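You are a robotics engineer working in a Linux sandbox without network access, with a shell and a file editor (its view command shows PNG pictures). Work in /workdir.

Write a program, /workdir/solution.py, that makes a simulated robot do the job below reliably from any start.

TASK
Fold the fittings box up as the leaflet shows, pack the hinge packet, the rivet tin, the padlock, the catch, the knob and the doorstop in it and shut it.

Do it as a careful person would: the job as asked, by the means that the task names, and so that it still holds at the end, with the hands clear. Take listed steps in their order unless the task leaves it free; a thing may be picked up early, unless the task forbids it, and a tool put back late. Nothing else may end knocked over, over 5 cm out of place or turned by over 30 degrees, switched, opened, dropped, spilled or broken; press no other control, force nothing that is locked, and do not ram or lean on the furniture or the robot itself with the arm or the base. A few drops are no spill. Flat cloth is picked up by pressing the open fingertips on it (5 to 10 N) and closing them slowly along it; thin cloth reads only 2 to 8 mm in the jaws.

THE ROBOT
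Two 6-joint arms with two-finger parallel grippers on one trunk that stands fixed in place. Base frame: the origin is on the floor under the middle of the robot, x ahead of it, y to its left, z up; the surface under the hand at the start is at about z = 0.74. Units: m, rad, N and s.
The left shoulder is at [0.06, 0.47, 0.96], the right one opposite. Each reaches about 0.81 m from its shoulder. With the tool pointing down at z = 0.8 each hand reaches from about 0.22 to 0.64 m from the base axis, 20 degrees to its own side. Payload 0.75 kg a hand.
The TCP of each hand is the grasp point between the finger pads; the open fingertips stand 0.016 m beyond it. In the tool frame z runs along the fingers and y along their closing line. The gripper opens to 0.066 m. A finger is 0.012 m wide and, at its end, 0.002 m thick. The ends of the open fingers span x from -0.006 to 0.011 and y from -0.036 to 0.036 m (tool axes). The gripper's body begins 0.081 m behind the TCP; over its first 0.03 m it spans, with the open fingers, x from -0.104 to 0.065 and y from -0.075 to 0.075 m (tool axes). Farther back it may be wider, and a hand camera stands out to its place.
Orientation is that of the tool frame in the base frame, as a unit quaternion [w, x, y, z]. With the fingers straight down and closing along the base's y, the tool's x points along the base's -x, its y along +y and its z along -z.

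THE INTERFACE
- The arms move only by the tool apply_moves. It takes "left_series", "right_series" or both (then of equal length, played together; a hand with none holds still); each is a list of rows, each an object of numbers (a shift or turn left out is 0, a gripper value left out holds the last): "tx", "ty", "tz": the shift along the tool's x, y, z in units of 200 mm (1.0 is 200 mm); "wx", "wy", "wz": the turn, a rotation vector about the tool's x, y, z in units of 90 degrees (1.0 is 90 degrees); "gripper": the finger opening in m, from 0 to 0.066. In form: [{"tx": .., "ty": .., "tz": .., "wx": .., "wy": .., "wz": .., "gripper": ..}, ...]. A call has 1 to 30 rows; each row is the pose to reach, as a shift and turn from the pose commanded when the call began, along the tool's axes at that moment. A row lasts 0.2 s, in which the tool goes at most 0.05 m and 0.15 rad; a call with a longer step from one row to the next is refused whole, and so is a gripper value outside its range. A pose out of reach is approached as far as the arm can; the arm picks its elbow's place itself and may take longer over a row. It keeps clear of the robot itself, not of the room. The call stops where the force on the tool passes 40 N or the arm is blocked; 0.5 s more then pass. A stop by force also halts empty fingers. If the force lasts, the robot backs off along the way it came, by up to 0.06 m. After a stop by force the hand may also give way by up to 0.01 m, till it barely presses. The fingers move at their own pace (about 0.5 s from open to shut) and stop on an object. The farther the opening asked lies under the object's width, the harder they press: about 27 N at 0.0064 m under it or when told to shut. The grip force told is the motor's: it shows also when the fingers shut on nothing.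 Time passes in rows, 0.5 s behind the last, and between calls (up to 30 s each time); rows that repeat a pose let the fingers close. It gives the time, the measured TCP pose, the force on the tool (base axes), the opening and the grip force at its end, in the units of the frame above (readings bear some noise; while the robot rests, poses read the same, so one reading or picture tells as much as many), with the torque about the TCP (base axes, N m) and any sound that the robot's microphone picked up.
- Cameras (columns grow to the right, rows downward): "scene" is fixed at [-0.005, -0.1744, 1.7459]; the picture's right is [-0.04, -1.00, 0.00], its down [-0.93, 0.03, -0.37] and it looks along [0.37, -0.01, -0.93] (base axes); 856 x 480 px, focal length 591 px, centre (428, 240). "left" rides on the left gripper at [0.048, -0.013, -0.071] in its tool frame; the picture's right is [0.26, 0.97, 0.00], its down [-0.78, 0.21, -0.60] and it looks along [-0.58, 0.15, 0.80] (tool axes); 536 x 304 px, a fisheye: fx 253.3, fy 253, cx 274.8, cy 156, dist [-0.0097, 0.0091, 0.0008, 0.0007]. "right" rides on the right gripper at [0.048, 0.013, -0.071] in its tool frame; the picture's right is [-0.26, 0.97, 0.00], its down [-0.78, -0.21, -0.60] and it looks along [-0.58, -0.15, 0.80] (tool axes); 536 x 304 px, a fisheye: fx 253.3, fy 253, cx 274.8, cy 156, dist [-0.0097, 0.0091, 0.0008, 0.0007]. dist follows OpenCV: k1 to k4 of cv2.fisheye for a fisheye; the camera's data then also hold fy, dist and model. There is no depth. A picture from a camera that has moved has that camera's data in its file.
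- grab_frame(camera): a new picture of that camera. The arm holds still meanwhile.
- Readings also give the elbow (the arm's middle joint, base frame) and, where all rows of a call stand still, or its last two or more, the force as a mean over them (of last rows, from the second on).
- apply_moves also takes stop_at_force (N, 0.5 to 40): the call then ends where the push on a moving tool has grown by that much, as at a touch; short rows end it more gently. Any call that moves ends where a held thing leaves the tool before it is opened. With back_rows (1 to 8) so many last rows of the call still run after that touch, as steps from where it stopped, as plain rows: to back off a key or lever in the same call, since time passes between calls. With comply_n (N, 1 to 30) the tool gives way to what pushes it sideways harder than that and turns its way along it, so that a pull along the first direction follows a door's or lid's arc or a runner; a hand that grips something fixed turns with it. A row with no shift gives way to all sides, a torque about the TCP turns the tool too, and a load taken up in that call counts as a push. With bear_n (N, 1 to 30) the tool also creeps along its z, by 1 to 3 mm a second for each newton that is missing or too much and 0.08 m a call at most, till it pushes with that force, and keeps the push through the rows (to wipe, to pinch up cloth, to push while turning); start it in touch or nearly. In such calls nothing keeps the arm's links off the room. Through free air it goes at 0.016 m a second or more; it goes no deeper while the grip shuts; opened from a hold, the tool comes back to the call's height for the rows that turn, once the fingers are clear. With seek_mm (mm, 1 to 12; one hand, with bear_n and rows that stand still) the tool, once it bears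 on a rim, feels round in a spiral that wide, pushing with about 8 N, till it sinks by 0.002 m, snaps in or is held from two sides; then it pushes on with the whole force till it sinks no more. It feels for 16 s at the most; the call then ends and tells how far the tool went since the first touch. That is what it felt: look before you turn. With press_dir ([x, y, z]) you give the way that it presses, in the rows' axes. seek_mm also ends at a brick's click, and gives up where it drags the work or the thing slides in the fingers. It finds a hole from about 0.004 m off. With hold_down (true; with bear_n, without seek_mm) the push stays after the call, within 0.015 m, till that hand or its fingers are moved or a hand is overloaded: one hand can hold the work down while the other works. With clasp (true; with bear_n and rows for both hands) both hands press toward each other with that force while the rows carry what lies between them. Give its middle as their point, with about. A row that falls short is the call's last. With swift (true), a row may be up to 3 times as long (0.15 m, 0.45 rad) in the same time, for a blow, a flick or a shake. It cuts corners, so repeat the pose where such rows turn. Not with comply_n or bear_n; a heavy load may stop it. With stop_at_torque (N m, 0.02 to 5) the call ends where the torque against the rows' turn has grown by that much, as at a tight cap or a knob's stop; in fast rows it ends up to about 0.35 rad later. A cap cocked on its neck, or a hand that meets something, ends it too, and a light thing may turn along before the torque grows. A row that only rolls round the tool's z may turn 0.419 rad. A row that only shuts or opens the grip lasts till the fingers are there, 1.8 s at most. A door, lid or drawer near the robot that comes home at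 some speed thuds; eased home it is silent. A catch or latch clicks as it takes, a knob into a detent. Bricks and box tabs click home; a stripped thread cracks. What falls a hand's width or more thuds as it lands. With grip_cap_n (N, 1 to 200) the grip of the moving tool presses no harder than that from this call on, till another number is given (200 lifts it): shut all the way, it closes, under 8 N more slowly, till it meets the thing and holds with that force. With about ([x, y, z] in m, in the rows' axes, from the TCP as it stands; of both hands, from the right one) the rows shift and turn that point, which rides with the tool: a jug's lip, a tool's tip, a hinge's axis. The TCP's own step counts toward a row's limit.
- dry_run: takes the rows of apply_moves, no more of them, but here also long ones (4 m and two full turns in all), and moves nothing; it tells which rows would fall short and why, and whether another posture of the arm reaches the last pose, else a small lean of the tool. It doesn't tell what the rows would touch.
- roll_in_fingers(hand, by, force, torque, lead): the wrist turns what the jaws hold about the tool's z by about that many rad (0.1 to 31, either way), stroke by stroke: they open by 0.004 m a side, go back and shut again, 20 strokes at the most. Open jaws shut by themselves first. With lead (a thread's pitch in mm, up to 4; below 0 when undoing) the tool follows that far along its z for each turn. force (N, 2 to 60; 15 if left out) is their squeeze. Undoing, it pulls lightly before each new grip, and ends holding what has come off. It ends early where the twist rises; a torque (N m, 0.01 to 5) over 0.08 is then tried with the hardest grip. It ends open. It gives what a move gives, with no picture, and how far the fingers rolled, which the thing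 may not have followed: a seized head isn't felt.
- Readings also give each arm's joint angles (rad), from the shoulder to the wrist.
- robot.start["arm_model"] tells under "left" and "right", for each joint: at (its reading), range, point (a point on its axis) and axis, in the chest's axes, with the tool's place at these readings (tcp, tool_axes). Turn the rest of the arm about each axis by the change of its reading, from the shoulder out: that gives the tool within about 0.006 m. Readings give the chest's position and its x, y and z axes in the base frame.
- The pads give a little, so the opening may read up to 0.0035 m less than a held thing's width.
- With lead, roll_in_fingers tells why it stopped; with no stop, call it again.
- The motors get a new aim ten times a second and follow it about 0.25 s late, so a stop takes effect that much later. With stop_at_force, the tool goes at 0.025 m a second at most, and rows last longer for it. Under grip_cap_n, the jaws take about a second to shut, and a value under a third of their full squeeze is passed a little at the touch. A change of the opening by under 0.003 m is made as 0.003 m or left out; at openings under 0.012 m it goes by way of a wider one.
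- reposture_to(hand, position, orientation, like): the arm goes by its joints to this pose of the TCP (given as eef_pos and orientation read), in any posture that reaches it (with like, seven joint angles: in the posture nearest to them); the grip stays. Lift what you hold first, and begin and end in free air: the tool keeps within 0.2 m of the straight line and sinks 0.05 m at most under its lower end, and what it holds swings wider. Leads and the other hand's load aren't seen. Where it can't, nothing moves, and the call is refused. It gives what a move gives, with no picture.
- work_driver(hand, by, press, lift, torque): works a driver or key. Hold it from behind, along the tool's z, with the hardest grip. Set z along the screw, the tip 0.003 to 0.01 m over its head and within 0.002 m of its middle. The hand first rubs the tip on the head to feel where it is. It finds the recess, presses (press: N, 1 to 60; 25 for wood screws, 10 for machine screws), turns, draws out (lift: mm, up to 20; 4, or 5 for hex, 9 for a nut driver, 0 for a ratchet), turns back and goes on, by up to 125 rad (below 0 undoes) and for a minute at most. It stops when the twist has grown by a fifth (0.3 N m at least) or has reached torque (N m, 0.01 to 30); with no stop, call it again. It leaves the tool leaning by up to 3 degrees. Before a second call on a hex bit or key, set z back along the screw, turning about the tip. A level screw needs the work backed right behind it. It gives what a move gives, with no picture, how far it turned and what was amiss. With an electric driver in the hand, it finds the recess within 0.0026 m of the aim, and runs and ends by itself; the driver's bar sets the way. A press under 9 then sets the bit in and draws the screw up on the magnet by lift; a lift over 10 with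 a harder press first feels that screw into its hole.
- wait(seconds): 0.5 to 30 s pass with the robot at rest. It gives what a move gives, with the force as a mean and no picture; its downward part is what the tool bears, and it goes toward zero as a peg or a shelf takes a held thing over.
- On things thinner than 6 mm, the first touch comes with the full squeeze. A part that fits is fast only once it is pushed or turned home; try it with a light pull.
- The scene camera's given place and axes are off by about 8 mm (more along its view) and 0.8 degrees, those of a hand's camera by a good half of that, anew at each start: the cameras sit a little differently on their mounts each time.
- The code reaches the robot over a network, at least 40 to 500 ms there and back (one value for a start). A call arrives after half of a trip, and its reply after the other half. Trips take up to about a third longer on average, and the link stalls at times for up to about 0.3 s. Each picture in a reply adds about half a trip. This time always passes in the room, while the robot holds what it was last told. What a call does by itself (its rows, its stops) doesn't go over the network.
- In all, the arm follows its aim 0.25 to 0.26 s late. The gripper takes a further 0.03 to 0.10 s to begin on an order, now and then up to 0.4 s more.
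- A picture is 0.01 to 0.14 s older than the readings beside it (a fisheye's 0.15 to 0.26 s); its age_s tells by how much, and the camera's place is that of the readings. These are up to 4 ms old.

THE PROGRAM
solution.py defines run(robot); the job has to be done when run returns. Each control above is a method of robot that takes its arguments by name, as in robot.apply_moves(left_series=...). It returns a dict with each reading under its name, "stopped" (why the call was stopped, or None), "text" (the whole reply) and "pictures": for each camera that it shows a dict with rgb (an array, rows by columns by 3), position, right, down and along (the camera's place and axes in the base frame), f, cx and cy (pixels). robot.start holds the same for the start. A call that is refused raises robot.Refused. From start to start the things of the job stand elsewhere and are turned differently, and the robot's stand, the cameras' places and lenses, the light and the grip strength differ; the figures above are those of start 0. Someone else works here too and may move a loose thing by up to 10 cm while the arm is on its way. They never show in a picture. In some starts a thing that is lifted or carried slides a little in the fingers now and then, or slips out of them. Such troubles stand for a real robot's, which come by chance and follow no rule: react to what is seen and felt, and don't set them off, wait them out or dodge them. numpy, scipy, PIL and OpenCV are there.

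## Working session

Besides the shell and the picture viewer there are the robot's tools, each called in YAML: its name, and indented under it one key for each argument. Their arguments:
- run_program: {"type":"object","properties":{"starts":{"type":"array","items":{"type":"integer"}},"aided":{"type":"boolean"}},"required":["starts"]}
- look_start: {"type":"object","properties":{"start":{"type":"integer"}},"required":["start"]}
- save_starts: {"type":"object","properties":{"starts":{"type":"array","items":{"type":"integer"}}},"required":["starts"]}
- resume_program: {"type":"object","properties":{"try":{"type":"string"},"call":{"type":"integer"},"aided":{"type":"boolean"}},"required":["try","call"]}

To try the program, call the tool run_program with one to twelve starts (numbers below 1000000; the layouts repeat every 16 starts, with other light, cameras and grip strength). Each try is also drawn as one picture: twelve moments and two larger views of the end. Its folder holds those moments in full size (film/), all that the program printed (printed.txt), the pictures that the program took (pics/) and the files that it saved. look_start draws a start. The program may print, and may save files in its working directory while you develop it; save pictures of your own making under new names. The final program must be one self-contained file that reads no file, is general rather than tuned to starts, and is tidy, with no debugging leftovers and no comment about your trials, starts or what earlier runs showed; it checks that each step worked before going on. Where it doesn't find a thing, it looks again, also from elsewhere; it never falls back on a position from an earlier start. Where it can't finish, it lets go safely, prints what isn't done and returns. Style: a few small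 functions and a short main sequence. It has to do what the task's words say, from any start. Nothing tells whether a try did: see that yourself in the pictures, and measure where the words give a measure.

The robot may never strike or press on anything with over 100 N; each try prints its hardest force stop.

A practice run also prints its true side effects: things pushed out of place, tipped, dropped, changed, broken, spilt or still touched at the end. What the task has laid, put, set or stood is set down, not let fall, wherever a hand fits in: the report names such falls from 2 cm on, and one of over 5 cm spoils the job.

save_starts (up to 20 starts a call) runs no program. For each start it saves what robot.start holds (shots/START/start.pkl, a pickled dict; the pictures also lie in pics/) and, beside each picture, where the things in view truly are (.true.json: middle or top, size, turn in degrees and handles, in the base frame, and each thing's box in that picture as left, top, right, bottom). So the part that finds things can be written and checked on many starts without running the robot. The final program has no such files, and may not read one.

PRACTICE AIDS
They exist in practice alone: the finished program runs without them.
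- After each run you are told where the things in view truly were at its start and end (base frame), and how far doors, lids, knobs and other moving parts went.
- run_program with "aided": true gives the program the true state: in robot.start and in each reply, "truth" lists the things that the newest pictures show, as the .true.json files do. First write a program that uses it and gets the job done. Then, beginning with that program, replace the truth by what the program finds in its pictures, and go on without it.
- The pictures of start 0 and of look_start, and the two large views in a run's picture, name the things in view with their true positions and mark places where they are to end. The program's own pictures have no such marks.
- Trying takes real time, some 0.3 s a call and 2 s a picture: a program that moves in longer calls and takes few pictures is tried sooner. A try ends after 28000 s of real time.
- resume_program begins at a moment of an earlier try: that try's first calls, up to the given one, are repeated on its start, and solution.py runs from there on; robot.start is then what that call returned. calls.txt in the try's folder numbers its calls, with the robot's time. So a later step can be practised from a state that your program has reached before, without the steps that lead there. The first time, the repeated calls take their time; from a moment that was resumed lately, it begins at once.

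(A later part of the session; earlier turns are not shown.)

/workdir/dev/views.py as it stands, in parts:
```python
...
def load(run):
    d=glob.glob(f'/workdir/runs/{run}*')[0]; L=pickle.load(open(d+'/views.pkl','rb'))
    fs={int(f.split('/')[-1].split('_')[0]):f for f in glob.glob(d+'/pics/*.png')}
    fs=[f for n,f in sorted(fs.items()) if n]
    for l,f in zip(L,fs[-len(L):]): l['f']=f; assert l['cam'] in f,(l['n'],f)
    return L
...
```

```bash
cd /workdir && cat src/j_lid.py src/k_main.py dev/tail.py dev/build.py dev/m1.py dev/sum.sh
```

```text
# ---------------------------------------------------------------- the lid

def lid_goal(box, back, lid=0, reach=118, off=0, force=0):
    """The fingertips on the lid's outer face at some reach from its hinge; under a low lid, the fingers at its edge."""
    angles, axes = {'back': back, 'lid': lid}, tool(90, 45)
    p, panel = box.on('lid', (0, -125 - reach, -SKIN - off), angles)
    if back < 45:
        p = np.maximum(box.on('lid', (0, -264.8, -SKIN), angles)[0] + axes @ (5 + off, 0, 140 - reach), (-99, -999, 8))
    else:
        p -= 4.5 * axes[:, 0] * np.clip(8 * axes[:, 0] @ panel[:, 2], -1, 1)
    return Goal(box.point(p), box.axes @ axes, 40, box.axes @ panel[:, 2] * force)


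def slope(box):
    return box.angle('back') + 0.73 * box.angle('lid')


def lift_lid(job):
    """Lifts the lid by its flap, so that it stays far enough off the bench for the fingers to get under it."""
    def goal(back, lid, flap, width, reach=22):
        p, _ = job.box.on('flap', (0, -263.3 - reach, 0), {'back': back, 'lid': lid, 'flap': flap})
        return at(job.box, p, FLAP.axes(90 - back - lid - flap), width)

    def now():
        return [job.box.angle(name) for name in ('back', 'lid', 'flap')]

    arm = job.right
    hold(job, job.left, ON_FRONT_WALL)
    job.travel(arm, goal(*now(), 35, 60))
    job.settle(arm, 2)
    job.look(arm, scan={'flap': ()})
    job.move(arm, goal(*now(), 35))
    job.grip(arm, 0)
    job.move(arm, *(goal(*angles, 0) for angles in np.linspace(now(), (55, 12, 50), 7)), step=20)
    job.wait(4)
    dbg(state='lifted')
    job.move(arm, goal(25, 5, 60, 0))
    job.grip(arm, 35, 3)
    job.move(arm, goal(25, 5, 60, 35, 70))
    job.look(*job.arms, scan={'back': range(0, 37, 6), 'lid': (1,)})


def raise_lid(job):
    """Gets the right hand's fingers under the lid and pushes the back wall upright."""
    for _ in range(2):
        if slope(job.box) < 14:
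            lift_lid(job)
    hold(job, job.left, ON_FRONT_WALL)
    job.travel(job.right, lid_goal(job.box, slope(job.box), reach=160))
    job.settle(job.right, 2)
    job.look(job.right, scan={'back': ()})
    job.move(job.right, lid_goal(job.box, slope(job.box)), step=8)
    job.move(job.right, *(lid_goal(job.box, a, force=0.7) for a in np.linspace(slope(job.box), 92, 12)), step=20)
    dbg(state='raised')


def crease_back(job):
    """Stands the back wall up and keeps it there a while. It then leans back far enough for the packing."""
    raise_lid(job)
    job.wait(4)
    job.move(job.right, *(lid_goal(job.box, a) for a in (80, 65, 50, 40)), lid_goal(job.box, 33, reach=170), step=20)
    job.look(*job.arms, scan={'back': range(21, 58, 6), 'lid': (1,)})
    let_go(job)
    if slope(job.box) < 26:
        raise Failed('the back wall does not stay up')


def tuck_flap(job):
    """Tips the raised lid over, then backs the box with one hand while the other guides the flap in behind the wall."""
    def goal(lid, flap, reach=26, off=0, force=0, down=0):
        p, axes = job.box.on('flap', (0, -263.3 - reach, -SKIN - off), {'back': 90, 'lid': lid, 'flap': flap})
        return at(job.box, p, FRONT.axes(45), 31, FRONT.finger, axes[:, 2] * force - UP * down)

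    def behind(v, z=39, force=0):
        return at(job.box, (0, v, z), tool(90, 45), push=(0, force, 0))

    left, right = job.arms
    job.move(right, *(lid_goal(job.box, 90, a, force=1.5) for a in (10, 20, 30, 40, 50, 62)), step=15)
    right.holding = True
    let_go(job, left)
    job.move(left, at(job.box, (0, 125, 100), tool(-90, 45), 40))
    job.settle(right, 2)
    job.look(left, scan={'back': (90,), 'lid': (54, 62, 70), 'flap': (50, 65)})
    lid, flap = job.box.angle('lid'), job.box.angle('flap')
    job.travel(left, goal(lid, flap, 60, 30))
    job.move(left, goal(lid, flap, off=12))
    job.settle(left, 2)
    job.look(left, scan={'lid': (), 'flap': ()})
    lid, flap = job.box.angle('lid'), job.box.angle('flap')
    job.move(left, goal(lid + 2, flap + 3, force=1), step=5)
    job.move(right, lid_goal(job.box, 90, lid, off=15), behind(-100, 70), behind(-95))
    job.move(right, behind(-82, force=2), step=5)
    job.settle(right, 2)
    dbg(state='backed')
    job.move(left, *(goal(64, a, force=1 + 3 * ramp(a, 60, 100)) for a in np.linspace(flap + 10, 118, 5)), step=8)
    dbg(state='118')
    job.move(left, goal(70, 118, force=4, down=1.5), goal(78, 116, force=4, down=1.5), step=6)
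    dbg(state='78')
    job.move(left, at(job.box, (0, 75, 60), FRONT.axes(45), 31, FRONT.finger), step=5)
    job.move(left, at(job.box, (0, 120, 110), FRONT.axes(45), 31), also=[behind(-82)], step=10)
    job.look(left, scan={'lid': range(36, 91, 9), 'flap': (70, 95)})


def press_lid(job):
    """Presses the lid home near its front edge."""
    def goal(z, force=0):
        return at(job.box, (0, 52, z), FRONT.axes(20), 0, push=(0, 0, -force))

    job.move(job.left, goal(110))
    job.move(job.left, goal(54, 4), goal(54, 12), step=8)
    job.wait(6)
    dbg(state='home')
    job.move(job.left, goal(90), at(job.box, (0, 130, 120), FRONT.axes(20), 40),
             also=[at(job.box, (0, -130, 60), tool(90, 45))], step=10)
    job.right.holding = None
    job.wait(5)
    job.look(*job.arms, scan={'lid': range(44, 99, 8), 'flap': (85,)})
# ---------------------------------------------------------------- the job

def stations(job):
    """Where the box is to lie for the side walls, the front wall, the lid's panels and the back wall."""
    edge = MAP[job.room.bench & (abs(MAP[..., 1]) < 10)][:, 0].min()
    return vec((np.clip(edge + 162, 400, 422), 75, 0), (390, 40, 0), (np.clip(edge + 150, 392, 410), 95, 0), (385, 10, 0))


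def get_ready(job):
    calibrate(job, [(-60, 10, 0), (-20, 40, 90), (-130, 40, -90), (-30, 40, -90)])


def make_room(job):
    clear_way(job, stations(job))
    drag(job, stations(job)[0])
    calibrate(job, [(30, 40, -90), (0, 10, 0), (-100, 15, -45), (-80, 40, 90)])


def fold_sides(job):
    drag(job, stations(job)[0])
    for crease in SIDES:
        fold(job, job.left, ON_BASE, crease, 151, 6, 79)


def fold_front_ears(job):
    drag(job, stations(job)[1])
    for name in ('near front ear', 'far front ear'):
        fold_ear(job, job.left, BEHIND_BASE, name, 133, 64)


def fold_front(job):
    drag(job, stations(job)[1])
    fold(job, job.left, BEHIND_BASE, FRONT, 97, 6, 38)
    if job.box.angle('top') < 30:
        prefold_wall(job)


def lock_front(job):
    roll_wall(job)
    job.locked = seat_tabs(job)
    if not job.locked:
        job.look(*job.arms, scan={'front': (40, 55, 90), 'top': (50, 70), 'inner': (10, 55, 105)})
        raise Failed('the tabs do not click')
    job.box.angles.update(dict.fromkeys(WALLS, 90), top=80, inner=100)


def fold_lid_panels(job):
    drag(job, stations(job)[2])
    for crease, u in zip(WINGS, (-30, 30)):
        fold(job, job.right, ON_LID[u], crease, 172, 1.5, 88)
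    fold(job, job.right, BY_LID_HINGE, FLAP, 112, 3, 52)


def fold_back_ears(job):
    drag(job, stations(job)[3])
    for name in ('near back ear', 'far back ear'):
        fold_ear(job, job.right, ON_FRONT_WALL, name, 146, 78)


def pack_all(job):
    survey(job)
    for name in FITTINGS:
        pack(job, name)


def shut(job):
    raise_lid(job)
    tuck_flap(job)
    if job.box.angle('lid') < 68:
        raise Failed('the flap has not gone in')
    press_lid(job)
    if job.box.angle('lid') < 85:
        raise Failed('the lid does not stay shut')


STEPS = {'finding the box': get_ready, 'making room': make_room, 'the side walls': fold_sides,
         'the front ears': fold_front_ears, 'the front wall': fold_front, 'locking the front wall': lock_front,
         'the wings and the flap': fold_lid_panels, 'the back ears': fold_back_ears, 'the back wall': crease_back,
         'packing': pack_all, 'shutting the lid': shut}


def withdraw(job):
    """Lets go of the box and takes both hands out of the way."""
    for arm in job.arms:
        arm.holding = None
        arm.rest()
        if arm.tip[2] < BENCH + 120:
            job.grip(arm, min(arm.width + 15, OPEN))
            job.move(arm, arm.goal.backed(40), arm.goal.backed(40).raised(30), step=15)
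    job.park()


def attempt(job, step, tries=4):
    """Does a step; after a failure it lets go, looks at everything anew and tries again."""
    for k in range(tries):
        try:
            if k:
                withdraw(job)
                survey(job, upset=True)
            step(job)
            return True
        except Failed as trouble:
            print('Trouble:', trouble)
            dbg(failed=trouble)
    return False


def run(robot):
    job, left = Job(robot), list(STEPS)
    while left and attempt(job, STEPS[left[0]]):
        left.pop(0)
    attempt(job, withdraw)
    print('Not done: ' + ', '.join(left) if left else 'The box is folded, packed and shut.')
import pickle,glob,time,os,sys
np.set_printoptions(suppress=True,linewidth=200,precision=1)
TRUE={'front':'front wall','top':'wall top','inner':'inner wall','back':'back wall','lid':'lid','flap':'lid flap','far side':'left side','near side':'right side','far front ear':'left front ear','near front ear':'right front ear','far back ear':'left back ear','near back ear':'right back ear','far wing':'left lid wing','near wing':'right lid wing'}
def say(*a):
    with open('log.txt','a') as f: print(*a,file=f)
class D: truth={}; n=0; job=None; log=[]; pics=0; quiet=False
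def tbox():
    t=D.truth.get('fittings box')
    return t and Box(t['centre'][0]*1000,t['centre'][1]*1000,t['yaw']%360-180,{k:D.truth[n]['now'] for k,n in TRUE.items() if n in D.truth})
def tplace(k):
    t=D.truth.get(k)
    if not t: return None
    c=np.array(t['centre'])*1000; c[2]=BENCH
    if k=='padlock': c=c-12*yawed(t['yaw'])[:,0]
    return vec(*c,t['yaw'])
def take(r):
    for t in r.get('truth',[]): D.truth[t['name'].replace('fittings box ','')]=t
_call=Rig.call
def call(self,control,**a):
    if D.job is not self: D.job=self; take(self.robot.start)
    try: r=_call(self,control,**a)
    except Failed as e: D.n+=1; raise
    D.n+=1; take(r)
    for h in('left','right'):
        F=r.get(h+'_wrist_force')
        if F is not None and norm(F)>33 and control=='apply_moves': say('   force',D.n,h,np.round(F),sys._getframe(3).f_code.co_name)
    for l in r['text'].split('\n'):
        if l and not l.startswith(('left_','right_','chest','time_s','left joints','right joints','taken','stops so far')): say('   !!',D.n,l[:200])
    return r
Rig.call=call
_view=Job.view
def view(self,arm=None):
    v=_view(self,arm); v.n=D.n
    D.log.append(dict(n=D.n,cam=arm.name if arm else 'scene',position=v.position,axes=v.axes,free=np.packbits(v.free),box=(self.box.place.copy(),dict(self.box.angles)),truth=dict(D.truth),places=dict(self.places),errors=self.errors.copy(),
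        arms={a.name:dict(q=a.joints,reading=a.reading,tip=a.tip,axes=a.axes,position=a.position,width=a.width) for a in self.arms},caller=sys._getframe(2).f_code.co_name))
    return v
Job.view=view
def save(): pickle.dump(D.log,open('views.pkl','wb'))
SHORT={'front':'F','top':'T','inner':'I','back':'B','lid':'L','flap':'P','far side':'fs','near side':'ns','far front ear':'ffe','near front ear':'nfe','far back ear':'fbe','near back ear':'nbe','far wing':'fw','near wing':'nw'}
def hands(j):
    t=tbox() or j.box
    return ' '.join(f"{a.name[0]}{np.round(t.local(a.tip)).astype(int)}e{np.round((a.tip-a.goal.tip)@t.axes).astype(int)}w{a.width:.0f}F{norm(j.reply[a.name+'_wrist_force']):.0f}" for a in j.arms if norm(a.goal.tip-a.park.tip)>60)
def dbg(**k):
    j=D.job; T=f"{D.n} t{j.reply['time_s']:.0f}"
    for key,v in k.items():
        t=tbox()
        if key=='route':
            if v[2]>3: say('   route',D.n+1,v[0],v[1],round(v[2]),v[3])
        elif key=='sight': say(T,'sight',v[0] and v[0].name,f'{v[2].share:.2f}',v[2].cameras[0][:3],np.degrees(v[2].cameras[0][3:]))
        elif key=='misfit': D.misfit=v
        elif key=='found': pass
        elif key=='look':
            arms,hinge,f=v; b=f.box; D.log[-1]['fit']=(b.place.copy(),dict(b.angles))
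            for l in D.log[-max(len(arms),1):]: l['fit']=(b.place.copy(),dict(b.angles)); l['hinge']=hinge; l['group']=D.n
            names=[n for n in SHORT if (hinge and n in hinge) or (t and abs(b.angle(n)-t.angle(n))>5)]
            say(T,'look',''.join(a.name[0] for a in arms) or 'S',sys._getframe(2).f_code.co_name,f'{f.share:.2f}',np.round(b.place).astype(int),b.place-t.place if t else '',*[f"{SHORT[n]}={b.angle(n):.0f}/{t.angle(n) if t else 0:.0f}" for n in names])
        elif key=='item':
            p=tplace(v[0]); e=v[1]-p if p is not None and v[1] is not None else None
            if e is not None: tn=FITTINGS[v[0]].turns; e[3]=(e[3]+tn/2)%tn-tn/2 if tn else 0
            if sys._getframe(1).f_code.co_name!='survey' or v[2]<0.55 or (e is not None and norm(e[:2])>15): say(T,'item',v[0],None if v[1] is None else np.round(v[1]).astype(int),f'{v[2]:.2f}',e)
        elif key=='plan':
            c=v[2]; say(T,'plan',v[0],f'{v[1]:.1f}',c and (c.arm.name,np.round(c.take.axes[:,2],2).tolist(),np.round(c.place).astype(int).tolist()))
        elif key=='state':
            if D.aided:
                j.view(); t=tbox()
            say(T,'state',v,*([np.round(t.place).astype(int)]+[f'{SHORT[n]}={a:.0f}' for n,a in t.angles.items() if abs(a)>3 and not(j.locked and n in WALLS and abs(a-90)<4)] if t else []),hands(j))
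        elif key=='failed':
            import traceback
            say(T,'FAILED',v,[f'{f.name}:{f.lineno}' for f in traceback.extract_tb(v.__traceback__)[1:]],hands(j))
        else: say(T,key,v)
def checkpoint(job,k):
    r,rep=job.robot,job.reply; job.robot=None; job.reply={a:b for a,b in rep.items() if a!='pictures'}
    pickle.dump((job,D.n,D.truth),open(f'ck{k}.pkl','wb')); job.robot,job.reply=r,rep
    say(f"==== step {k} call {D.n} t{rep['time_s']:.0f} cpu{time.process_time():.0f}",time.strftime('%H:%M'),list(STEPS)[k] if k<len(STEPS) else 'end')
def restore(robot,states=True):
    D.aided='truth' in robot.start and states; t=robot.start['time_s']; job,first=Job(robot),0
    if t>1:
        for f in sorted(glob.glob('/workdir/runs/*/log.txt'),reverse=True):
            for k,n,tt in re.findall(r'==== step (\d+) call (\d+) t(\d+)',open(f).read()):
                if abs(int(tt)-t)<1.1 and not first and os.path.exists(f.replace('log.txt',f'ck{k}.pkl')):
                    j,n,truth=pickle.load(open(f.replace('log.txt',f'ck{k}.pkl'),'rb'))
                    if all(np.allclose(j.reply[h+'_joint angles'],robot.start[h+'_joint angles'],atol=0.004) for h in('left','right')):
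                        job,D.n,D.truth,first=j,n,truth,int(k); job.robot=robot; say('restored',f,k); [setattr(a,'steady',getattr(a,'steady',False)) for a in job.arms]
        assert first
    D.job=job; take(robot.start)
    return job,first
def devrun(robot,last=99,tries=4,states=True,begun=None):
    job,first=begun or restore(robot,states)
    try:
        for k in range(first,min(last+1,len(STEPS))):
            checkpoint(job,k)
            if not attempt(job,list(STEPS.values())[k],tries): print('stopped in step',k); return job
        checkpoint(job,k+1)
        if k+1==len(STEPS): attempt(job,withdraw); print('done')
    finally: save()
    return job
import glob,sys,re
src=''.join(open(f).read().rstrip('\n')+'\n\n\n' for f in sorted(glob.glob('/workdir/src/[a-z]_*.py'))).rstrip('\n')+'\n'
if sys.argv[1:]==['final']:
    open('/workdir/solution.py','w').write(''.join(l for l in src.splitlines(True) if 'dbg(' not in l))
else:
    open('/workdir/dev/built.py','w').write(src+'\n'+open('/workdir/dev/tail.py').read())
    open('/workdir/solution.py','w').write("import sys; sys.path.insert(0,'/workdir/dev')\nimport built\nfrom built import *\n"+open(sys.argv[1]).read())
def run(robot): devrun(robot,99,tries=2)
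#!/bin/bash
# sum.sh RUN [from-step] : compact log
for r in /workdir/runs/$1*; do echo "## $(basename $r)"; awk -v s="==== step ${2:-0} " 'index($0,s)==1{p=1} p' $r/log.txt | grep -v "sight\|look . press\|look . pry\|look lr drag\|state dragged\|state 0\|state 20\| plan \| held " | sed -E 's/ (T|I|fs|ns|ffe|nfe|F)=(8[0-9]|9[0-9]|10[0-9]) / \1=\2 /g' | cut -c1-${3:-150}; done
```

```bash
cd /workdir && ls runs/079_start8 && dev/sum.sh 079_start8 3 200 | head -120; sed -n 320,360p runs/079_start8/calls.txt | cut -c1-260
```

```text
calls.txt
ck0.pkl
ck1.pkl
ck2.pkl
ck3.pkl
ck4.pkl
ck5.pkl
film
film.png
log.txt
pics
printed.txt
solution.py
views.pkl
## 079_start8
==== step 3 call 204 t406 cpu28 19:23 the front ears
   route 206 right 21 5 [-19, 154]
231 t454 look l fold_ear 0.49 [396  47   0] [-1.3 -1.9 -0.1] nfe=-12/-12 nbe=-5/-12
234 t468 state bent [397  49   0] fs=84 ns=84 ffe=-6 nfe=138 fbe=-6 nbe=-12 l[-70  29  24]e[-4 -3 -1]w12F7 r[ -2 -55   7]e[0 0 0]w66F22
238 t472 look lr fold_ear 0.42 [397  48   0] [ 0.6 -1.3  0.3] nfe=81/81 nbe=-5/-12
241 t478 look l fold_ear 0.43 [396  44   0] [-0.  -4.8 -0.2] ffe=-5/-6 nbe=-5/-12
244 t492 state bent [396  49   0] fs=79 ns=83 ffe=134 nfe=81 fbe=-6 nbe=-12 l[68 26 29]e[ 0 -3  1]w12F10 r[ -1 -55   6]e[ 0 -1  0]w66F23
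248 t496 look lr fold_ear 0.39 [397  45   0] [ 0.6 -3.2 -0. ] ffe=78/79 nbe=-5/-12
==== step 4 call 248 t496 cpu32 19:25 the front wall
260 t513 state pried [396  48   0] fs=78 ns=83 ffe=79 nfe=81 fbe=-6 nbe=-12 l[ -1 113  73]e[ -7 -18   5]w66F8 r[ -1 -55   7]e[ 0 -1  0]w66F24
273 t528 state pried [397  47   0] fs=78 ns=83 ffe=79 nfe=81 fbe=-6 nbe=-12 l[ -3 111  73]e[ -9 -20   5]w66F8 r[ -2 -54   7]e[ 0 -1  0]w66F24
288 t546 state pried [397  47   0] fs=78 ns=83 ffe=79 nfe=81 fbe=-6 nbe=-12 l[ -3 112  71]e[ -9 -19   4]w66F8 r[ -2 -54   7]e[ 0 -1  0]w66F22
303 t563 state pried [397  47   0] F=28 T=12 I=11 fs=78 ns=83 ffe=79 nfe=81 fbe=-6 nbe=-12 l[  4 120  72]e[ -2 -11   5]w66F7 r[ -2 -54   7]e[ 0 -2  0]w66F25
310 t579 state bent [397  47   0] F=91 T=8 I=6 fs=77 ns=81 ffe=93 nfe=81 fbe=-6 nbe=-12 l[  4  30 107]e[ 0 -2  0]w66F10 r[ -2 -55   6]e[ 0 -2  0]w66F24
315 t582 look lr bend 0.35 [397  44  -1] [-0.1 -3.3 -0.9] F=52/51 nbe=-5/-12
319 t599 state bent [397  46   0] F=23 T=81 I=11 fs=77 ns=81 ffe=79 nfe=81 fbe=-6 nbe=-12 l[  6 118  24]e[ 0 -1  2]w8F11 r[ -2 -54   6]e[ 0 -2  0]w66F25
324 t604 look lr prefold_wall 0.29 [397  44  -1] [-0.2 -2.3 -0.9] F=37/36 T=47/46 I=-3/2 nbe=-5/-12
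==== step 5 call 324 t604 cpu37 19:28 locking the front wall
329 t614 state 85 [397  46   0] F=81 T=66 I=5 fs=77 ns=80 ffe=95 nfe=91 fbe=-6 nbe=-12 l[ 7 84 57]e[ 2  3 -2]w66F13 r[ -2 -54   6]e[ 0 -2  0]w66F24
332 t618 state 112 [397  46   0] F=85 T=89 I=27 fs=91 ns=90 ffe=92 nfe=89 fbe=-6 nbe=-12 l[12 58 34]e[7 6 2]w48F14 r[ -2 -54   6]e[ 0 -2  0]w66F24
334 t620 state 160 [397  46   0] F=89 T=98 I=62 fs=90 ns=90 ffe=90 nfe=90 fbe=-6 nbe=-12 l[10 64 22]e[5 1 4]w24F10 r[ -2 -54   6]e[ 0 -2  0]w66F25
337 t623 state low [397  46   0] F=89 T=97 I=63 fs=90 ns=90 ffe=90 nfe=90 fbe=-6 nbe=-12 l[ 8 64 16]e[ 2 -4  4]w28F10 r[ -2 -54   6]e[ 0 -2  0]w66F25
339 t626 state pinched [396  47   0] F=90 T=70 I=110 fs=90 ns=90 ffe=90 nfe=90 fbe=-6 nbe=-12 l[ 6 68 19]e[ 0 -5  3]w8F20 r[ -1 -54   6]e[ 0 -2  0]w66F24
345 t635 state low [395  48   1] F=90 T=81 I=98 fs=89 ns=90 ffe=90 nfe=90 fbe=-6 nbe=-12 l[11 67 12]e[3 2 0]w19F7 r[ -1 -55   6]e[ 0 -1  0]w66F24
347 t638 state pinched [395  49   1] F=90 T=82 I=99 fs=89 ns=90 ffe=90 nfe=90 fbe=-6 nbe=-12 l[10 67 12]e[ 2 -3  0]w8F22 r[ -2 -55   6]e[-1 -1  0]w66F23
353 t646 state low [393  50   2] F=90 T=82 I=97 fs=89 ns=90 ffe=90 nfe=90 fbe=-6 nbe=-12 l[14 67  9]e[ 2  4 -3]w18F7 r[ -1 -56   6]e[-1 -1  0]w66F25
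355 t649 state pinched [393  50   2] F=90 T=83 I=98 fs=89 ns=90 ffe=90 nfe=90 fbe=-5 nbe=-12 l[15 67 10]e[ 3 -2  0]w8F24 r[ -2 -56   6]e[-2  0  0]w66F23
361 t657 state low [392  51   2] F=90 T=83 I=96 fs=89 ns=90 ffe=90 nfe=90 fbe=-5 nbe=-12 l[16 67  9]e[ 3  5 -3]w18F7 r[ -1 -56   6]e[-2  0  0]w66F24
363 t661 state pinched [392  51   2] F=90 T=84 I=97 fs=89 ns=90 ffe=90 nfe=90 fbe=-5 nbe=-12 l[17 67 11]e[ 4 -1  1]w8F22 r[ -1 -56   6]e[-2  0  0]w66F25
371 t669 look lr lock_front 0.39 [391  46   2] [ 0.3 -4.8 -0.8] F=86/90 T=83/84 I=91/95 ffe=80/90 nfe=81/90 nbe=-5/-12
371 t669 FAILED the tabs do not click ['lock_front:1658'] l[ 18  66 103]e[ 3  4 -2]w30F7 r[ -1 -56   6]e[-2  0  0]w66F24
380 t690 look S attempt 0.57 [390  48   2] [-0.8 -2.1 -0.5] T=103/84 ns=73/90 ffe=82/90 nfe=82/90
   !! 387 stopped in row 3 (left hand): the force on the tool passed its limit at 47 N (the readings are from after the stop); the commanded pose is now the measured one
387 t712 FAILED stopped in row 3 (left hand): the force on the tool passed its limit at 47 N (the readings are from after the stop); the commanded pose is now the measured one ['lock_front:1654', 'rol
320 599.2 s grab_frame
321 602.0 s apply_moves
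322 603.5 s apply_moves
323 603.8 s grab_frame
324 604.1 s grab_frame
325 608.1 s apply_moves
326 609.2 s apply_moves
327 610.1 s apply_moves
328 611.0 s apply_moves
329 613.7 s apply_moves
330 613.9 s grab_frame
331 615.4 s apply_moves
332 617.5 s apply_moves
333 617.8 s grab_frame
334 620.0 s apply_moves
335 620.2 s grab_frame
336 621.7 s apply_moves
337 623.0 s apply_moves
338 623.2 s grab_frame
339 626.5 s apply_moves
340 626.8 s grab_frame
341 628.9 s apply_moves
342 631.4 s apply_moves
343 631.7 s grab_frame
344 633.3 s apply_moves
345 634.7 s apply_moves
346 634.9 s grab_frame
347 638.0 s apply_moves
348 638.2 s grab_frame
349 640.3 s apply_moves
350 642.8 s apply_moves
351 643.1 s grab_frame
352 644.8 s apply_moves
353 646.1 s apply_moves
354 646.3 s grab_frame
355 649.4 s apply_moves
356 649.6 s grab_frame
357 651.7 s apply_moves
358 654.2 s apply_moves
359 654.4 s grab_frame
360 656.1 s apply_moves
```

```bash
cd /workdir && sed -n '/step 5/,$p' runs/079_start8/log.txt | cut -c1-220; grep -n "click\|heard" runs/*/log.txt | tail -30 | cut -c1-200
```

```text
==== step 5 call 324 t604 cpu37 19:28 locking the front wall
329 t614 state 85 [397  46   0] F=81 T=66 I=5 fs=77 ns=80 ffe=95 nfe=91 fbe=-6 nbe=-12 l[ 7 84 57]e[ 2  3 -2]w66F13 r[ -2 -54   6]e[ 0 -2  0]w66F24
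332 t618 state 112 [397  46   0] F=85 T=89 I=27 fs=91 ns=90 ffe=92 nfe=89 fbe=-6 nbe=-12 l[12 58 34]e[7 6 2]w48F14 r[ -2 -54   6]e[ 0 -2  0]w66F24
334 t620 state 160 [397  46   0] F=89 T=98 I=62 fs=90 ns=90 ffe=90 nfe=90 fbe=-6 nbe=-12 l[10 64 22]e[5 1 4]w24F10 r[ -2 -54   6]e[ 0 -2  0]w66F25
337 t623 state low [397  46   0] F=89 T=97 I=63 fs=90 ns=90 ffe=90 nfe=90 fbe=-6 nbe=-12 l[ 8 64 16]e[ 2 -4  4]w28F10 r[ -2 -54   6]e[ 0 -2  0]w66F25
339 t626 state pinched [396  47   0] F=90 T=70 I=110 fs=90 ns=90 ffe=90 nfe=90 fbe=-6 nbe=-12 l[ 6 68 19]e[ 0 -5  3]w8F20 r[ -1 -54   6]e[ 0 -2  0]w66F24
342 t631 state dragged [396  48   1] F=90 T=80 I=100 fs=90 ns=90 ffe=90 nfe=90 fbe=-6 nbe=-12 l[ 8 67 18]e[ 0 -4  4]w8F27 r[ -2 -55   6]e[ 0 -2  0]w66F24
345 t635 state low [395  48   1] F=90 T=81 I=98 fs=89 ns=90 ffe=90 nfe=90 fbe=-6 nbe=-12 l[11 67 12]e[3 2 0]w19F7 r[ -1 -55   6]e[ 0 -1  0]w66F24
347 t638 state pinched [395  49   1] F=90 T=82 I=99 fs=89 ns=90 ffe=90 nfe=90 fbe=-6 nbe=-12 l[10 67 12]e[ 2 -3  0]w8F22 r[ -2 -55   6]e[-1 -1  0]w66F23
350 t643 state dragged [394  50   2] F=90 T=82 I=98 fs=89 ns=90 ffe=90 nfe=90 fbe=-6 nbe=-12 l[ 7 67  3]e[-4 -2 -7]w9F15 r[ -3 -56   6]e[-2  0  0]w66F22
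353 t646 state low [393  50   2] F=90 T=82 I=97 fs=89 ns=90 ffe=90 nfe=90 fbe=-6 nbe=-12 l[14 67  9]e[ 2  4 -3]w18F7 r[ -1 -56   6]e[-1 -1  0]w66F25
355 t649 state pinched [393  50   2] F=90 T=83 I=98 fs=89 ns=90 ffe=90 nfe=90 fbe=-5 nbe=-12 l[15 67 10]e[ 3 -2  0]w8F24 r[ -2 -56   6]e[-2  0  0]w66F23
358 t654 state dragged [392  51   2] F=90 T=83 I=97 fs=89 ns=90 ffe=90 nfe=90 fbe=-5 nbe=-12 l[11 67  3]e[-2 -1 -4]w9F20 r[ -1 -56   6]e[-2  0  0]w66F22
361 t657 state low [392  51   2] F=90 T=83 I=96 fs=89 ns=90 ffe=90 nfe=90 fbe=-5 nbe=-12 l[16 67  9]e[ 3  5 -3]w18F7 r[ -1 -56   6]e[-2  0  0]w66F24
363 t661 state pinched [392  51   2] F=90 T=84 I=97 fs=89 ns=90 ffe=90 nfe=90 fbe=-5 nbe=-12 l[17 67 11]e[ 4 -1  1]w8F22 r[ -1 -56   6]e[-2  0  0]w66F25
366 t666 state dragged [391  51   3] F=90 T=84 I=96 fs=89 ns=90 ffe=90 nfe=90 fbe=-5 nbe=-12 l[15 68  3]e[ 0  0 -4]w9F22 r[ -1 -56   6]e[-2  1  0]w66F23
371 t669 look lr lock_front 0.39 [391  46   2] [ 0.3 -4.8 -0.8] F=86/90 T=83/84 I=91/95 ffe=80/90 nfe=81/90 nbe=-5/-12
371 t669 FAILED the tabs do not click ['lock_front:1658'] l[ 18  66 103]e[ 3  4 -2]w30F7 r[ -1 -56   6]e[-2  0  0]w66F24
380 t690 look S attempt 0.57 [390  48   2] [-0.8 -2.1 -0.5] T=103/84 ns=73/90 ffe=82/90 nfe=82/90
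382 t701 look r press 0.37 [390  46   2] [-0.7 -4.4 -0.9] F=82/90 T=95/84 ns=72/90 ffe=82/90 nfe=82/90
   !! 387 stopped in row 3 (left hand): the force on the tool passed its limit at 47 N (the readings are from after the stop); the commanded pose is now the measured one
387 t712 FAILED stopped in row 3 (left hand): the force on the tool passed its limit at 47 N (the readings are from after the stop); the commanded pose is now the measured one ['lock_front:1654', 'roll_wall:1465', 'move:
runs/061_start3/log.txt:105:390 t703 state clicks 0 [396 -69  -3] F=34 T=41 I=5 fs=79 ns=81 ffe=82 nfe=88 l[-60  97  88]e[0 2 7]w20
runs/061_start3/log.txt:106:391 t703 FAILED the tabs do not click ['lock_front:1562'] l[-60  97  88]e[0 2 7]w20
runs/066_start3/log.txt:18:409 t718 state clicks 0 [396  43   2] F=90 T=70 I=108 fs=88 ns=90 ffe=90 nfe=90 nbe=-18 l[-50  62  83]e[ 2 -1  2]w20 r[ -6 -49   5]e[-2  2 -1]w66
runs/066_start3/log.txt:19:410 t718 FAILED the tabs do not click ['lock_front:1623'] l[-50  62  83]e[ 2 -1  2]w20 r[ -6 -49   5]e[-2  2 -1]w66
runs/068_start3/log.txt:10:   !! 373 heard: click, click
runs/068_start3/log.txt:15:381 t680 state clicks 2 [397  43   2] F=90 T=80 I=99 fs=90 ns=90 ffe=90 nfe=90 nbe=-18 l[ 6 78 97]e[ 3  7 -3]w30 r[ -7 -49   6]e[-2  2 -1]w66
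runs/069_start3/log.txt:8:   !! 370 heard: click, click
runs/079_start8/log.txt:112:371 t669 FAILED the tabs do not click ['lock_front:1658'] l[ 18  66 103]e[ 3  4 -2]w30F7 r[ -1 -56   6]e[-2  0  0]w66F24
```

```bash
cd /workdir && python3 - <<'E'
import pickle
L=pickle.load(open('runs/079_start8/views.pkl','rb'))
t=L[-1]['truth']
for k,v in t.items(): print(k,v)
E
cat runs/079_start8/printed.txt | tail -20; cat runs/069_start3/log.txt | head -14 | cut -c1-200; cat runs/068_start3/log.txt | head -20 | cut -c1-200
```

```text
fittings box {'name': 'fittings box', 'centre': [0.391, 0.05, 0.741], 'size': [0.193, 0.148, 0.003], 'yaw': -177.0, 'tilt': 0, 'foot_top_z': [0.74, 0.743]}
hinge packet {'name': 'hinge packet', 'centre': [0.404, -0.435, 0.75], 'size': [0.079, 0.025, 0.02], 'yaw': 136.0, 'tilt': 0, 'foot_top_z': [0.74, 0.76]}
inside {'name': 'fittings box inside', 'top': [0.391, 0.049, 0.743], 'size': [0.166, 0.111], 'yaw': -177.0}
rivet tin {'name': 'rivet tin', 'centre': [0.501, -0.356, 0.75], 'size': [0.039, 0.039, 0.02], 'yaw': 149.0, 'tilt': 0, 'foot_top_z': [0.74, 0.76]}
padlock {'name': 'padlock', 'centre': [0.422, -0.358, 0.748], 'size': [0.054, 0.034, 0.016], 'yaw': 8.0, 'tilt': 0, 'foot_top_z': [0.74, 0.756]}
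catch {'name': 'catch', 'centre': [0.302, 0.452, 0.748], 'size': [0.046, 0.028, 0.016], 'yaw': 137.0, 'tilt': 0, 'foot_top_z': [0.74, 0.756]}
knob {'name': 'knob', 'centre': [0.633, 0.281, 0.752], 'size': [0.03, 0.03, 0.024], 'yaw': -103.0, 'tilt': 0, 'foot_top_z': [0.74, 0.764]}
doorstop {'name': 'doorstop', 'centre': [0.469, 0.35, 0.751], 'size': [0.034, 0.034, 0.022], 'yaw': 38.0, 'tilt': 0, 'foot_top_z': [0.74, 0.762]}
front wall {'name': 'fittings box front wall', 'centre': [0.387, 0.125, 0.767], 'moves': 'turns', 'axis': [1.0, 0.05, 0.0], 'pivot': [0.387, 0.124, 0.741], 'now': 89.5, 'shut_open': [90.0, 0.0]}
wall top {'name': 'fittings box wall top', 'centre': [0.387, 0.121, 0.793], 'moves': 'turns', 'axis': [1.0, 0.05, 0.0], 'pivot': [0.387, 0.125, 0.792], 'now': 83.9, 'shut_open': [90.0, 0.0]}
right front ear {'name': 'fittings box right front ear', 'centre': [0.321, 0.119, 0.767], 'handles': [[0.343, 0.12, 0.763]], 'moves': 'turns', 'axis': [0.01, 0.0, -1.0], 'pivot': [0.291, 0.117, 0.768], 'now': 89.6, 'shut_open': [90.0, 0.0]}
inner wall {'name': 'fittings box inner wall', 'centre': [0.388, 0.118, 0.768], 'handles': [[0.388, 0.117, 0.751]], 'moves': 'turns', 'axis': [1.0, 0.05, 0.0], 'pivot': [0.387, 0.118, 0.793], 'now': 95.2, 'shut_open': [90.0, 0.0]}
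right side {'name': 'fittings box right side', 'centre': [0.294, 0.046, 0.767], 'moves': 'turns', 'axis': [-0.05, 1.0, 0.0], 'pivot': [0.295, 0.046, 0.741], 'now': 89.6, 'shut_open': [90.0, 0.0]}
left front ear {'name': 'fittings box left front ear', 'centre': [0.455, 0.125, 0.768], 'handles': [[0.433, 0.124, 0.758]], 'moves': 'turns', 'axis': [0.02, 0.0, 1.0], 'pivot': [0.485, 0.127, 0.768], 'now': 89.6, 'shut_open': [90.0, 0.0]}
lid {'name': 'fittings box lid', 'centre': [0.401, -0.144, 0.742], 'moves': 'turns', 'axis': [-1.0, -0.05, 0.0], 'pivot': [0.397, -0.074, 0.742], 'now': -0.2, 'shut_open': [90.0, 0.0]}
back wall {'name': 'fittings box back wall', 'centre': [0.396, -0.049, 0.742], 'moves': 'turns', 'axis': [-1.0, -0.05, 0.0], 'pivot': [0.395, -0.024, 0.741], 'now': 0.1, 'shut_open': [90.0, 0.0]}
water tube {'name': 'water tube', 'centre': [0.313, 0.685, 0.783], 'size': [0.008, 0.008, 0.075], 'yaw': -90.0, 'tilt': 0, 'foot_top_z': [0.746, 0.821]}
electrode cap {'name': 'electrode cap', 'centre': [0.301, 0.595, 0.752], 'size': [0.02, 0.02, 0.025], 'yaw': -90.0, 'tilt': 0, 'foot_top_z': [0.74, 0.765]}
left lid wing {'name': 'fittings box left lid wing', 'centre': [0.51, -0.147, 0.742], 'handles': [[0.525, -0.159, 0.742]], 'moves': 'turns', 'axis': [0.01, -1.0, 0.0], 'pivot': [0.49, -0.144, 0.741], 'now': 0.3, 'shut_open': [90.0, 0.0]}
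left back ear {'name': 'fittings box left back ear', 'centre': [0.496, -0.043, 0.767], 'handles': [[0.499, -0.065, 0.757]], 'moves': 'turns', 'axis': [-0.02, 0.0, -1.0], 'pivot': [0.491, -0.015, 0.768], 'now': -5.4, 'shut_open': [90.0, 0.0]}
blue hose tail {'name': 'blue hose tail', 'centre': [0.313, 0.375, 0.773], 'size': [0.026, 0.026, 0.042], 'yaw': -90.0, 'tilt': 0, 'foot_top_z': [0.752, 0.794]}
lid flap {'name': 'fittings box lid flap', 'centre': [0.399, -0.235, 0.742], 'handles': [[0.399, -0.248, 0.742]], 'moves': 'turns', 'axis': [-1.0, -0.01, 0.0], 'pivot': [0.399, -0.213, 0.741], 'now': 0.3, 'shut_open': [90.0, 0.0]}
red hose tail {'name': 'red hose tail', 'centre': [0.389, 0.375, 0.773], 'size': [0.026, 0.026, 0.042], 'yaw': -90.0, 'tilt': 0, 'foot_top_z': [0.752, 0.794]}
flat hinge {'name': 'flat hinge', 'centre': [0.281, 0.885, 0.759], 'size': [0.038, 0.075, 0.005], 'yaw': -90.0, 'tilt': 0, 'foot_top_z': [0.756, 0.761]}
leaflet {'name': 'leaflet', 'centre': [0.639, 0.53, 0.873], 'size': [0.42, 0.193, 0.265], 'yaw': -90.0, 'tilt': 0, 'foot_top_z': [0.74, 1.005]}
tabbed flap {'name': 'tabbed flap', 'centre': [0.151, 0.885, 0.764], 'size': [0.066, 0.074, 0.017], 'yaw': -90.0, 'tilt': 0, 'foot_top_z': [0.756, 0.773]}
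die spring {'name': 'die spring', 'centre': [0.356, -0.932, 0.762], 'size': [0.03, 0.03, 0.045], 'yaw': -90.0, 'tilt': 0, 'foot_top_z': [0.74, 0.785]}
right lid wing {'name': 'fittings box right lid wing', 'centre': [0.29, -0.152, 0.742], 'handles': [[0.275, -0.165, 0.742]], 'moves': 'turns', 'axis': [-0.05, 1.0, 0.0], 'pivot': [0.309, -0.148, 0.742], 'now': 0.4, 'shut_open': [90.0, 0.0]}
left side {'name': 'fittings box left side', 'centre': [0.488, 0.055, 0.767], 'moves': 'turns', 'axis': [0.05, -1.0, 0.0], 'pivot': [0.487, 0.055, 0.741], 'now': 89.0, 'shut_open': [90.0, 0.0]}
right back ear {'name': 'fittings box right back ear', 'centre': [0.293, -0.053, 0.767], 'handles': [[0.29, -0.075, 0.763]], 'moves': 'turns', 'axis': [-0.01, 0.0, 1.0], 'pivot': [0.298, -0.025, 0.768], 'now': -12.3, 'shut_open': [90.0, 0.0]}
Trouble: the tabs do not click
Trouble: stopped in row 3 (left hand): the force on the tool passed its limit at 47 N (the readings are from after the stop); the commanded pose is now the measured one
stopped in step 5
restored /workdir/runs/068_start3/log.txt 5
==== step 5 call 352 t646 cpu0 17:58 locking the front wall
357 t654 state 85 [398  42   1] F=76 T=71 I=5 fs=75 ns=81 ffe=93 nfe=87 nbe=-18 l[ 2 90 59]e[1 6 0]w66 r[ -7 -49   5]e[-2  1 -1]w66
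360 t658 state 112 [398  42   1] F=83 T=84 I=33 fs=75 ns=81 ffe=93 nfe=89 nbe=-18 l[ 7 63 36]e[6 7 3]w48 r[ -6 -49   5]e[-2  1 -1]w66
362 t660 state 160 [398  42   1] F=89 T=97 I=62 fs=90 ns=81 ffe=90 nfe=90 nbe=-18 l[ 6 68 23]e[5 2 5]w24 r[ -7 -49   6]e[-2  1 -1]w66
365 t663 state low [398  42   1] F=89 T=97 I=63 fs=90 ns=81 ffe=90 nfe=90 nbe=-18 l[ 2 67 17]e[ 1 -4  5]w28 r[ -7 -49   6]e[-2  1 -1]w66
367 t666 state pinched [396  44   2] F=90 T=77 I=103 fs=90 ns=81 ffe=90 nfe=90 nbe=-18 l[ 2 72 20]e[-2 -4  2]w8 r[ -7 -49   6]e[-3  2 -1]w66
   !! 370 heard: click, click
370 t671 state dragged [395  45   3] F=90 T=82 I=99 fs=90 ns=81 ffe=90 nfe=90 nbe=-18 l[-3 71  7]e[-9 -3 -9]w9 r[ -7 -50   6]e[-3  3  0]w66
==== step 6 call 373 t675 cpu1 17:59 the wings and the flap
377 t684 look l press 0.37 [394  44   3] [-1.8 -1.  -0.4]
382 t693 look r press 0.48 [392  47   3] [-2.8  1.9 -0.3]
386 t698 state dragged [401  92   2] T=82 I=98 nbe=-18 l[  1 -28   5]e[0 6 1]w50 r[  -7 -193    3]e[ 1 -1 -1]w50
391 t701 look lr drag 0.44 [398  92   2] [-3.5  0.5 -0.2]
restored /workdir/runs/067_start3/log.txt 5
==== step 5 call 352 t646 cpu0 17:50 locking the front wall
357 t654 state 85 [398  42   1] F=76 T=72 I=5 fs=75 ns=81 ffe=94 nfe=87 nbe=-18 l[ 1 90 58]e[ 1  6 -1]w66 r[ -7 -49   5]e[-2  1 -1]w66
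360 t658 state 112 [398  42   1] F=83 T=84 I=34 fs=75 ns=81 ffe=92 nfe=89 nbe=-18 l[ 7 63 36]e[6 8 3]w48 r[ -6 -49   5]e[-2  1 -1]w66
362 t660 state 160 [398  42   1] F=89 T=97 I=62 fs=75 ns=81 ffe=90 nfe=90 nbe=-18 l[ 6 68 23]e[5 1 5]w25 r[ -7 -49   5]e[-2  1 -1]w66
365 t663 state low [398  42   1] F=89 T=97 I=62 fs=90 ns=81 ffe=90 nfe=90 nbe=-18 l[ 3 64 11]e[2 0 2]w28 r[ -7 -49   5]e[-2  1 -1]w66
367 t666 state pinched [398  42   1] F=90 T=70 I=110 fs=90 ns=81 ffe=90 nfe=90 nbe=-18 l[ 2 72 14]e[ 2 -1  2]w8 r[ -7 -49   6]e[-2  1 -1]w66
369 t669 state pushed [397  43   2] F=90 T=71 I=109 fs=90 ns=81 ffe=90 nfe=90 nbe=-18 l[ 3 71 13]e[ 0  0 -1]w8 r[ -7 -49   6]e[-2  2 -1]w66
371 t671 state cap14 [397  43   2] F=90 T=78 I=102 fs=90 ns=81 ffe=90 nfe=90 nbe=-18 l[ 3 71 13]e[ 0  0 -2]w9 r[ -7 -49   6]e[-2  2 -1]w66
   !! 373 heard: click, click
373 t674 state cap10 [397  44   2] F=90 T=80 I=100 fs=90 ns=81 ffe=90 nfe=90 nbe=-18 l[-1 70  3]e[-4  0 -4]w9 r[ -7 -50   6]e[-2  2 -1]w66
375 t676 state full [397  43   2] F=90 T=80 I=100 fs=90 ns=81 ffe=90 nfe=90 nbe=-18 l[ 0 72  4]e[-3  0 -3]w8 r[ -7 -49   6]e[-2  2 -1]w66
377 t678 state open [397  43   2] F=90 T=80 I=99 fs=90 ns=81 ffe=90 nfe=90 nbe=-18 l[ 8 77  8]e[ 5  6 -1]w30 r[ -7 -49   6]e[-2  2 -1]w66
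381 t680 look lr roll_wall 0.36 [390  41   2] [-7.4 -2.2 -0.5] F=85/90 T=91/80 I=80/99 fs=83/90 ffe=80/90 nfe=82/90
381 t680 state clicks 2 [397  43   2] F=90 T=80 I=99 fs=90 ns=90 ffe=90 nfe=90 nbe=-18 l[ 6 78 97]e[ 3  7 -3]w30 r[ -7 -49   6]e[-2  2 -1]w66
==== step 6 call 382 t680 cpu3 17:51 the wings and the flap
386 t692 look l press 0.38 [396  43   2] [-2.5 -1.2 -0.2] T=90/80 I=90/99
391 t700 look r press 0.49 [395  46   2] [-4.1  1.5 -0.4] T=90/80 I=90/99
395 t706 state dragged [403  91   1] T=80 I=99 nbe=-18 l[  0 -29   5]e[1 3 0]w50 r[  -8 -191    3]e[-2  1 -1]w50
400 t709 look lr drag 0.42 [401  90   1] [-3.3  0.5 -0.4] T=90/80 I=90/99
```

```bash
cd /workdir && ls runs/079_start8/pics | tail -30; cat dev/views.py
```

```text
376_scene.json
376_scene.png
379_scene.json
379_scene.png
382_scene.json
382_scene.png
384_scene.json
384_scene.png
387_scene.json
387_scene.png
390_scene.json
390_scene.png
392_scene.json
392_scene.png
395_scene.json
395_scene.png
398_scene.json
398_scene.png
400_scene.json
400_scene.png
403_scene.json
403_scene.png
406_left.json
406_left.png
407_right.json
407_right.png
416_scene.json
416_scene.png
418_right.json
418_right.png
from lib import *
def load(run):
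    d=glob.glob(f'/workdir/runs/{run}*')[0]; L=pickle.load(open(d+'/views.pkl','rb'))
    fs={int(f.split('/')[-1].split('_')[0]):f for f in glob.glob(d+'/pics/*.png')}
    fs=[f for n,f in sorted(fs.items()) if n]
    for l,f in zip(L,fs[-len(L):]): l['f']=f; assert l['cam'] in f,(l['n'],f)
    return L
def getview(l):
    v=View(loadpic(l['f'])); v.position,v.axes=l['position'],l['axes']; v.free=np.unpackbits(l['free'])[:v.free.size].reshape(v.free.shape); return v
def tbox(l):
    T=l['truth']; t=T['fittings box']
    return Box(t['centre'][0]*1000,t['centre'][1]*1000,t['yaw']%360-180,{k:T[n]['now'] for k,n in TRUE.items() if n in T})
def tplace(l,k):
    t=l['truth'].get(k)
    if not t: return None
    c=np.array(t['centre'])*1000; c[2]=BENCH
    if k=='padlock': c=c-12*yawed(t['yaw'])[:,0]
    return vec(*c,t['yaw'])
if __name__=='__main__':
    L=load(sys.argv[1]); sel=sys.argv[2] if len(sys.argv)>2 else ':'
    L=eval(f'L[{sel}]') if ':' in sel else [l for l in L if l['n'] in eval(f'[{sel}]')]
    T=[]
    for l in L:
        v=getview(l); b=l.get('fit'); im=overlay(v,Box(*b[0],b[1]) if b and len(sys.argv)<5 else None,mask=False)
        if l['cam']=='scene': im=im[90:394,130:666].copy()
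        T.append(label(im,f"{l['n']} {l['cam']} {l['caller']}"))
    sheet(T,int(sys.argv[3]) if len(sys.argv)>3 else 3)
```

```bash
cd /workdir && sed -n '/step 2/,$p' runs/079_start3/log.txt | cut -c1-260; sed -n '/step 2/,/step 3/p' runs/079_start8/log.txt | cut -c1-200
```

```text
==== step 2 call 130 t273 cpu24 19:19 the side walls
132 t281 look r press 0.58 [415  75  -1] [-2.8  1.6 -0.6]
142 t295 look l pry 0.54 [416  71  -1] [-2.2 -1.1 -0.6]
144 t298 state 0 [418  72   0] l[111  12   8]e[-2  3  1]w66F27 r[-2 -2  6]e[ 0 -3  0]w42F27
146 t301 state 20 [418  72   0] fs=26 l[106  12  31]e[-5  3  6]w66F29 r[-3 -2  6]e[ 0 -2  0]w42F25
148 t304 state pried [418  72   0] fs=38 l[100  12  40]e[-6  3  6]w66F27 r[-3 -2  6]e[ 0 -2  0]w41F25
151 t306 look l pry 0.52 [416  70   0] [-2.3 -2.4 -0.5] fs=15/16
158 t322 state bent [417  72   0] fs=140 ffe=-11 fbe=-11 l[55 10 33]e[4 2 4]w30F15 r[-3 -1  6]e[-1 -2  0]w40F22
164 t329 look lr bend 0.46 [414  71   0] [-3.  -0.5  0. ] fs=80/82 ffe=-5/-1 fbe=0/-1
168 t336 look l pry 0.57 [414  70   0] [-2.6 -1.8 -0.4]
170 t340 state 0 [415  70   0] fs=82 l[-118   10    7]e[-3 -2  2]w66F28 r[-3 -1  6]e[-4 -3  0]w38F22
172 t343 state 20 [416  69   0] fs=82 ns=14 l[-116   10   19]e[-3 -2 -4]w66F19 r[-3 -1  6]e[-3 -4  0]w38F24
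174 t346 state pried [416  69   0] fs=82 ns=28 l[-112   10   31]e[-2 -2 -2]w66F17 r[-3 -1  6]e[-2 -5  0]w38F22
177 t347 look l pry 0.56 [414  68   0] [-3.3 -0.7 -0.5] ns=10/9
   force 181 left [-11.  19.  27.] settle
   !! 182 stopped in row 3 (left hand): the force on the tool passed its limit at 40 N (the readings are from after the stop); the commanded pose is now the measured one
182 t353 FAILED stopped in row 3 (left hand): the force on the tool passed its limit at 40 N (the readings are from after the stop); the commanded pose is now the measured one ['fold_sides:1637', 'fold:1379', 'bend:1356', 'move:822', 'play:807'] l[-123   10   
191 t372 look S attempt 0.50 [408  70   0] [-4.6  0.8 -0.2]
193 t382 look r press 0.54 [409  72   0] [-3.9  2.9 -0.2]
201 t403 state bent [413  68   0] fs=139 ns=9 ffe=-8 fbe=-8 l[51 15 37]e[3 1 7]w32F13 r[-7  3  6]e[-3  1  0]w40F22
207 t410 look lr bend 0.44 [409  68   0] [-4.  -0.3  0.5] fs=80/82 ffe=-5/-1 fbe=1/-1
   force 211 left [-11.  18.  30.] settle
   !! 212 stopped in row 1 (left hand): the force on the tool passed its limit at 43 N (the readings are from after the stop); the commanded pose is now the measured one
212 t420 FAILED stopped in row 1 (left hand): the force on the tool passed its limit at 43 N (the readings are from after the stop); the commanded pose is now the measured one ['fold_sides:1637', 'fold:1379', 'bend:1355', 'settle:835', 'move:822', 'play:807'] 
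==== step 2 call 145 t303 cpu24 19:20 the side walls
147 t312 look r press 0.59 [402  77   0] [-0.2 -1.8 -0.2]
156 t326 look l pry 0.55 [401  73   0] [-0.1 -5.  -0.4]
158 t330 state 0 [401  78   0] l[115  10   7]e[0 5 1]w66F26 r[-1 -2  6]e[-1  1  0]w41F26
160 t333 state 20 [401  78   0] fs=29 l[110   9  33]e[-3  4  9]w66F27 r[-1 -2  7]e[-1  1  0]w41F26
162 t336 state pried [401  78   0] fs=13 l[ 70 -14  34]e[-38 -20   0]w66F12 r[-1 -2  6]e[-2  0  0]w41F26
165 t338 look l pry 0.56 [401  72   0] [ 0.1 -5.6 -0.4] fs=13/13
172 t354 state bent [401  77   0] fs=143 ffe=-18 fbe=-18 l[55  6 33]e[3 0 4]w30F13 r[-2 -1  6]e[-3  0  0]w40F24
178 t362 look lr bend 0.45 [399  74   1] [-2.3 -2.6  0.6] fs=80/84 ffe=-5/-6 fbe=-3/-6
184 t372 look l pry 0.54 [400  74   0] [-0.7 -3.4 -0.4]
186 t375 state 0 [399  75   1] fs=84 ffe=-6 fbe=-6 l[-113   12    6]e[0 0 1]w66F24 r[-3 -1  6]e[-6 -2  0]w39F26
188 t378 state 20 [400  74   1] fs=84 ns=16 ffe=-6 fbe=-6 l[-112   12   20]e[ 0 -1 -4]w66F19 r[-3 -1  6]e[-5 -2  0]w39F24
190 t382 state pried [400  74   1] fs=84 ns=29 ffe=-6 fbe=-6 l[-108   12   30]e[ 0 -1 -2]w66F18 r[-3 -1  6]e[-5 -3  0]w39F23
193 t383 look l pry 0.55 [399  71   0] [-0.6 -2.7 -1.2] ns=10/10
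198 t398 state bent [401  74   1] fs=84 ns=147 ffe=-6 nfe=-28 fbe=-6 nbe=-28 l[-50   8  31]e[ 3 -1  3]w30F16 r[-2 -1  6]e[-3 -3  0]w40F28
204 t406 look lr bend 0.38 [400  70   0] [-1.  -3.5 -0.6] ns=87/86 nfe=-5/-12 nbe=-5/-12
==== step 3 call 204 t406 cpu28 19:23 the front ears
```

```bash
cd /workdir && grep FAILED runs/079_start3/log.txt | cut -c230-; python3 dev/views.py 079_start3 174,176,177 3; sed -n 175,186p runs/079_start3/calls.txt
```

```text
22', 'play:807'] l[-123   10    7]e[0 0 0]w66F5 r[-3 -1  6]e[0 0 0]w40F1
:835', 'move:822', 'play:807'] l[-126   11    6]e[0 0 0]w66F3 r[-6  2  7]e[0 0 0]w40F3
175 345.7 s grab_frame
176 347.3 s apply_moves
177 347.4 s grab_frame
178 348.9 s apply_moves
179 350.2 s apply_moves
180 351.0 s apply_moves
181 351.9 s apply_moves
182 353.0 s apply_moves
183 354.5 s apply_moves
184 356.2 s apply_moves
185 357.7 s apply_moves
186 359.4 s apply_moves
```

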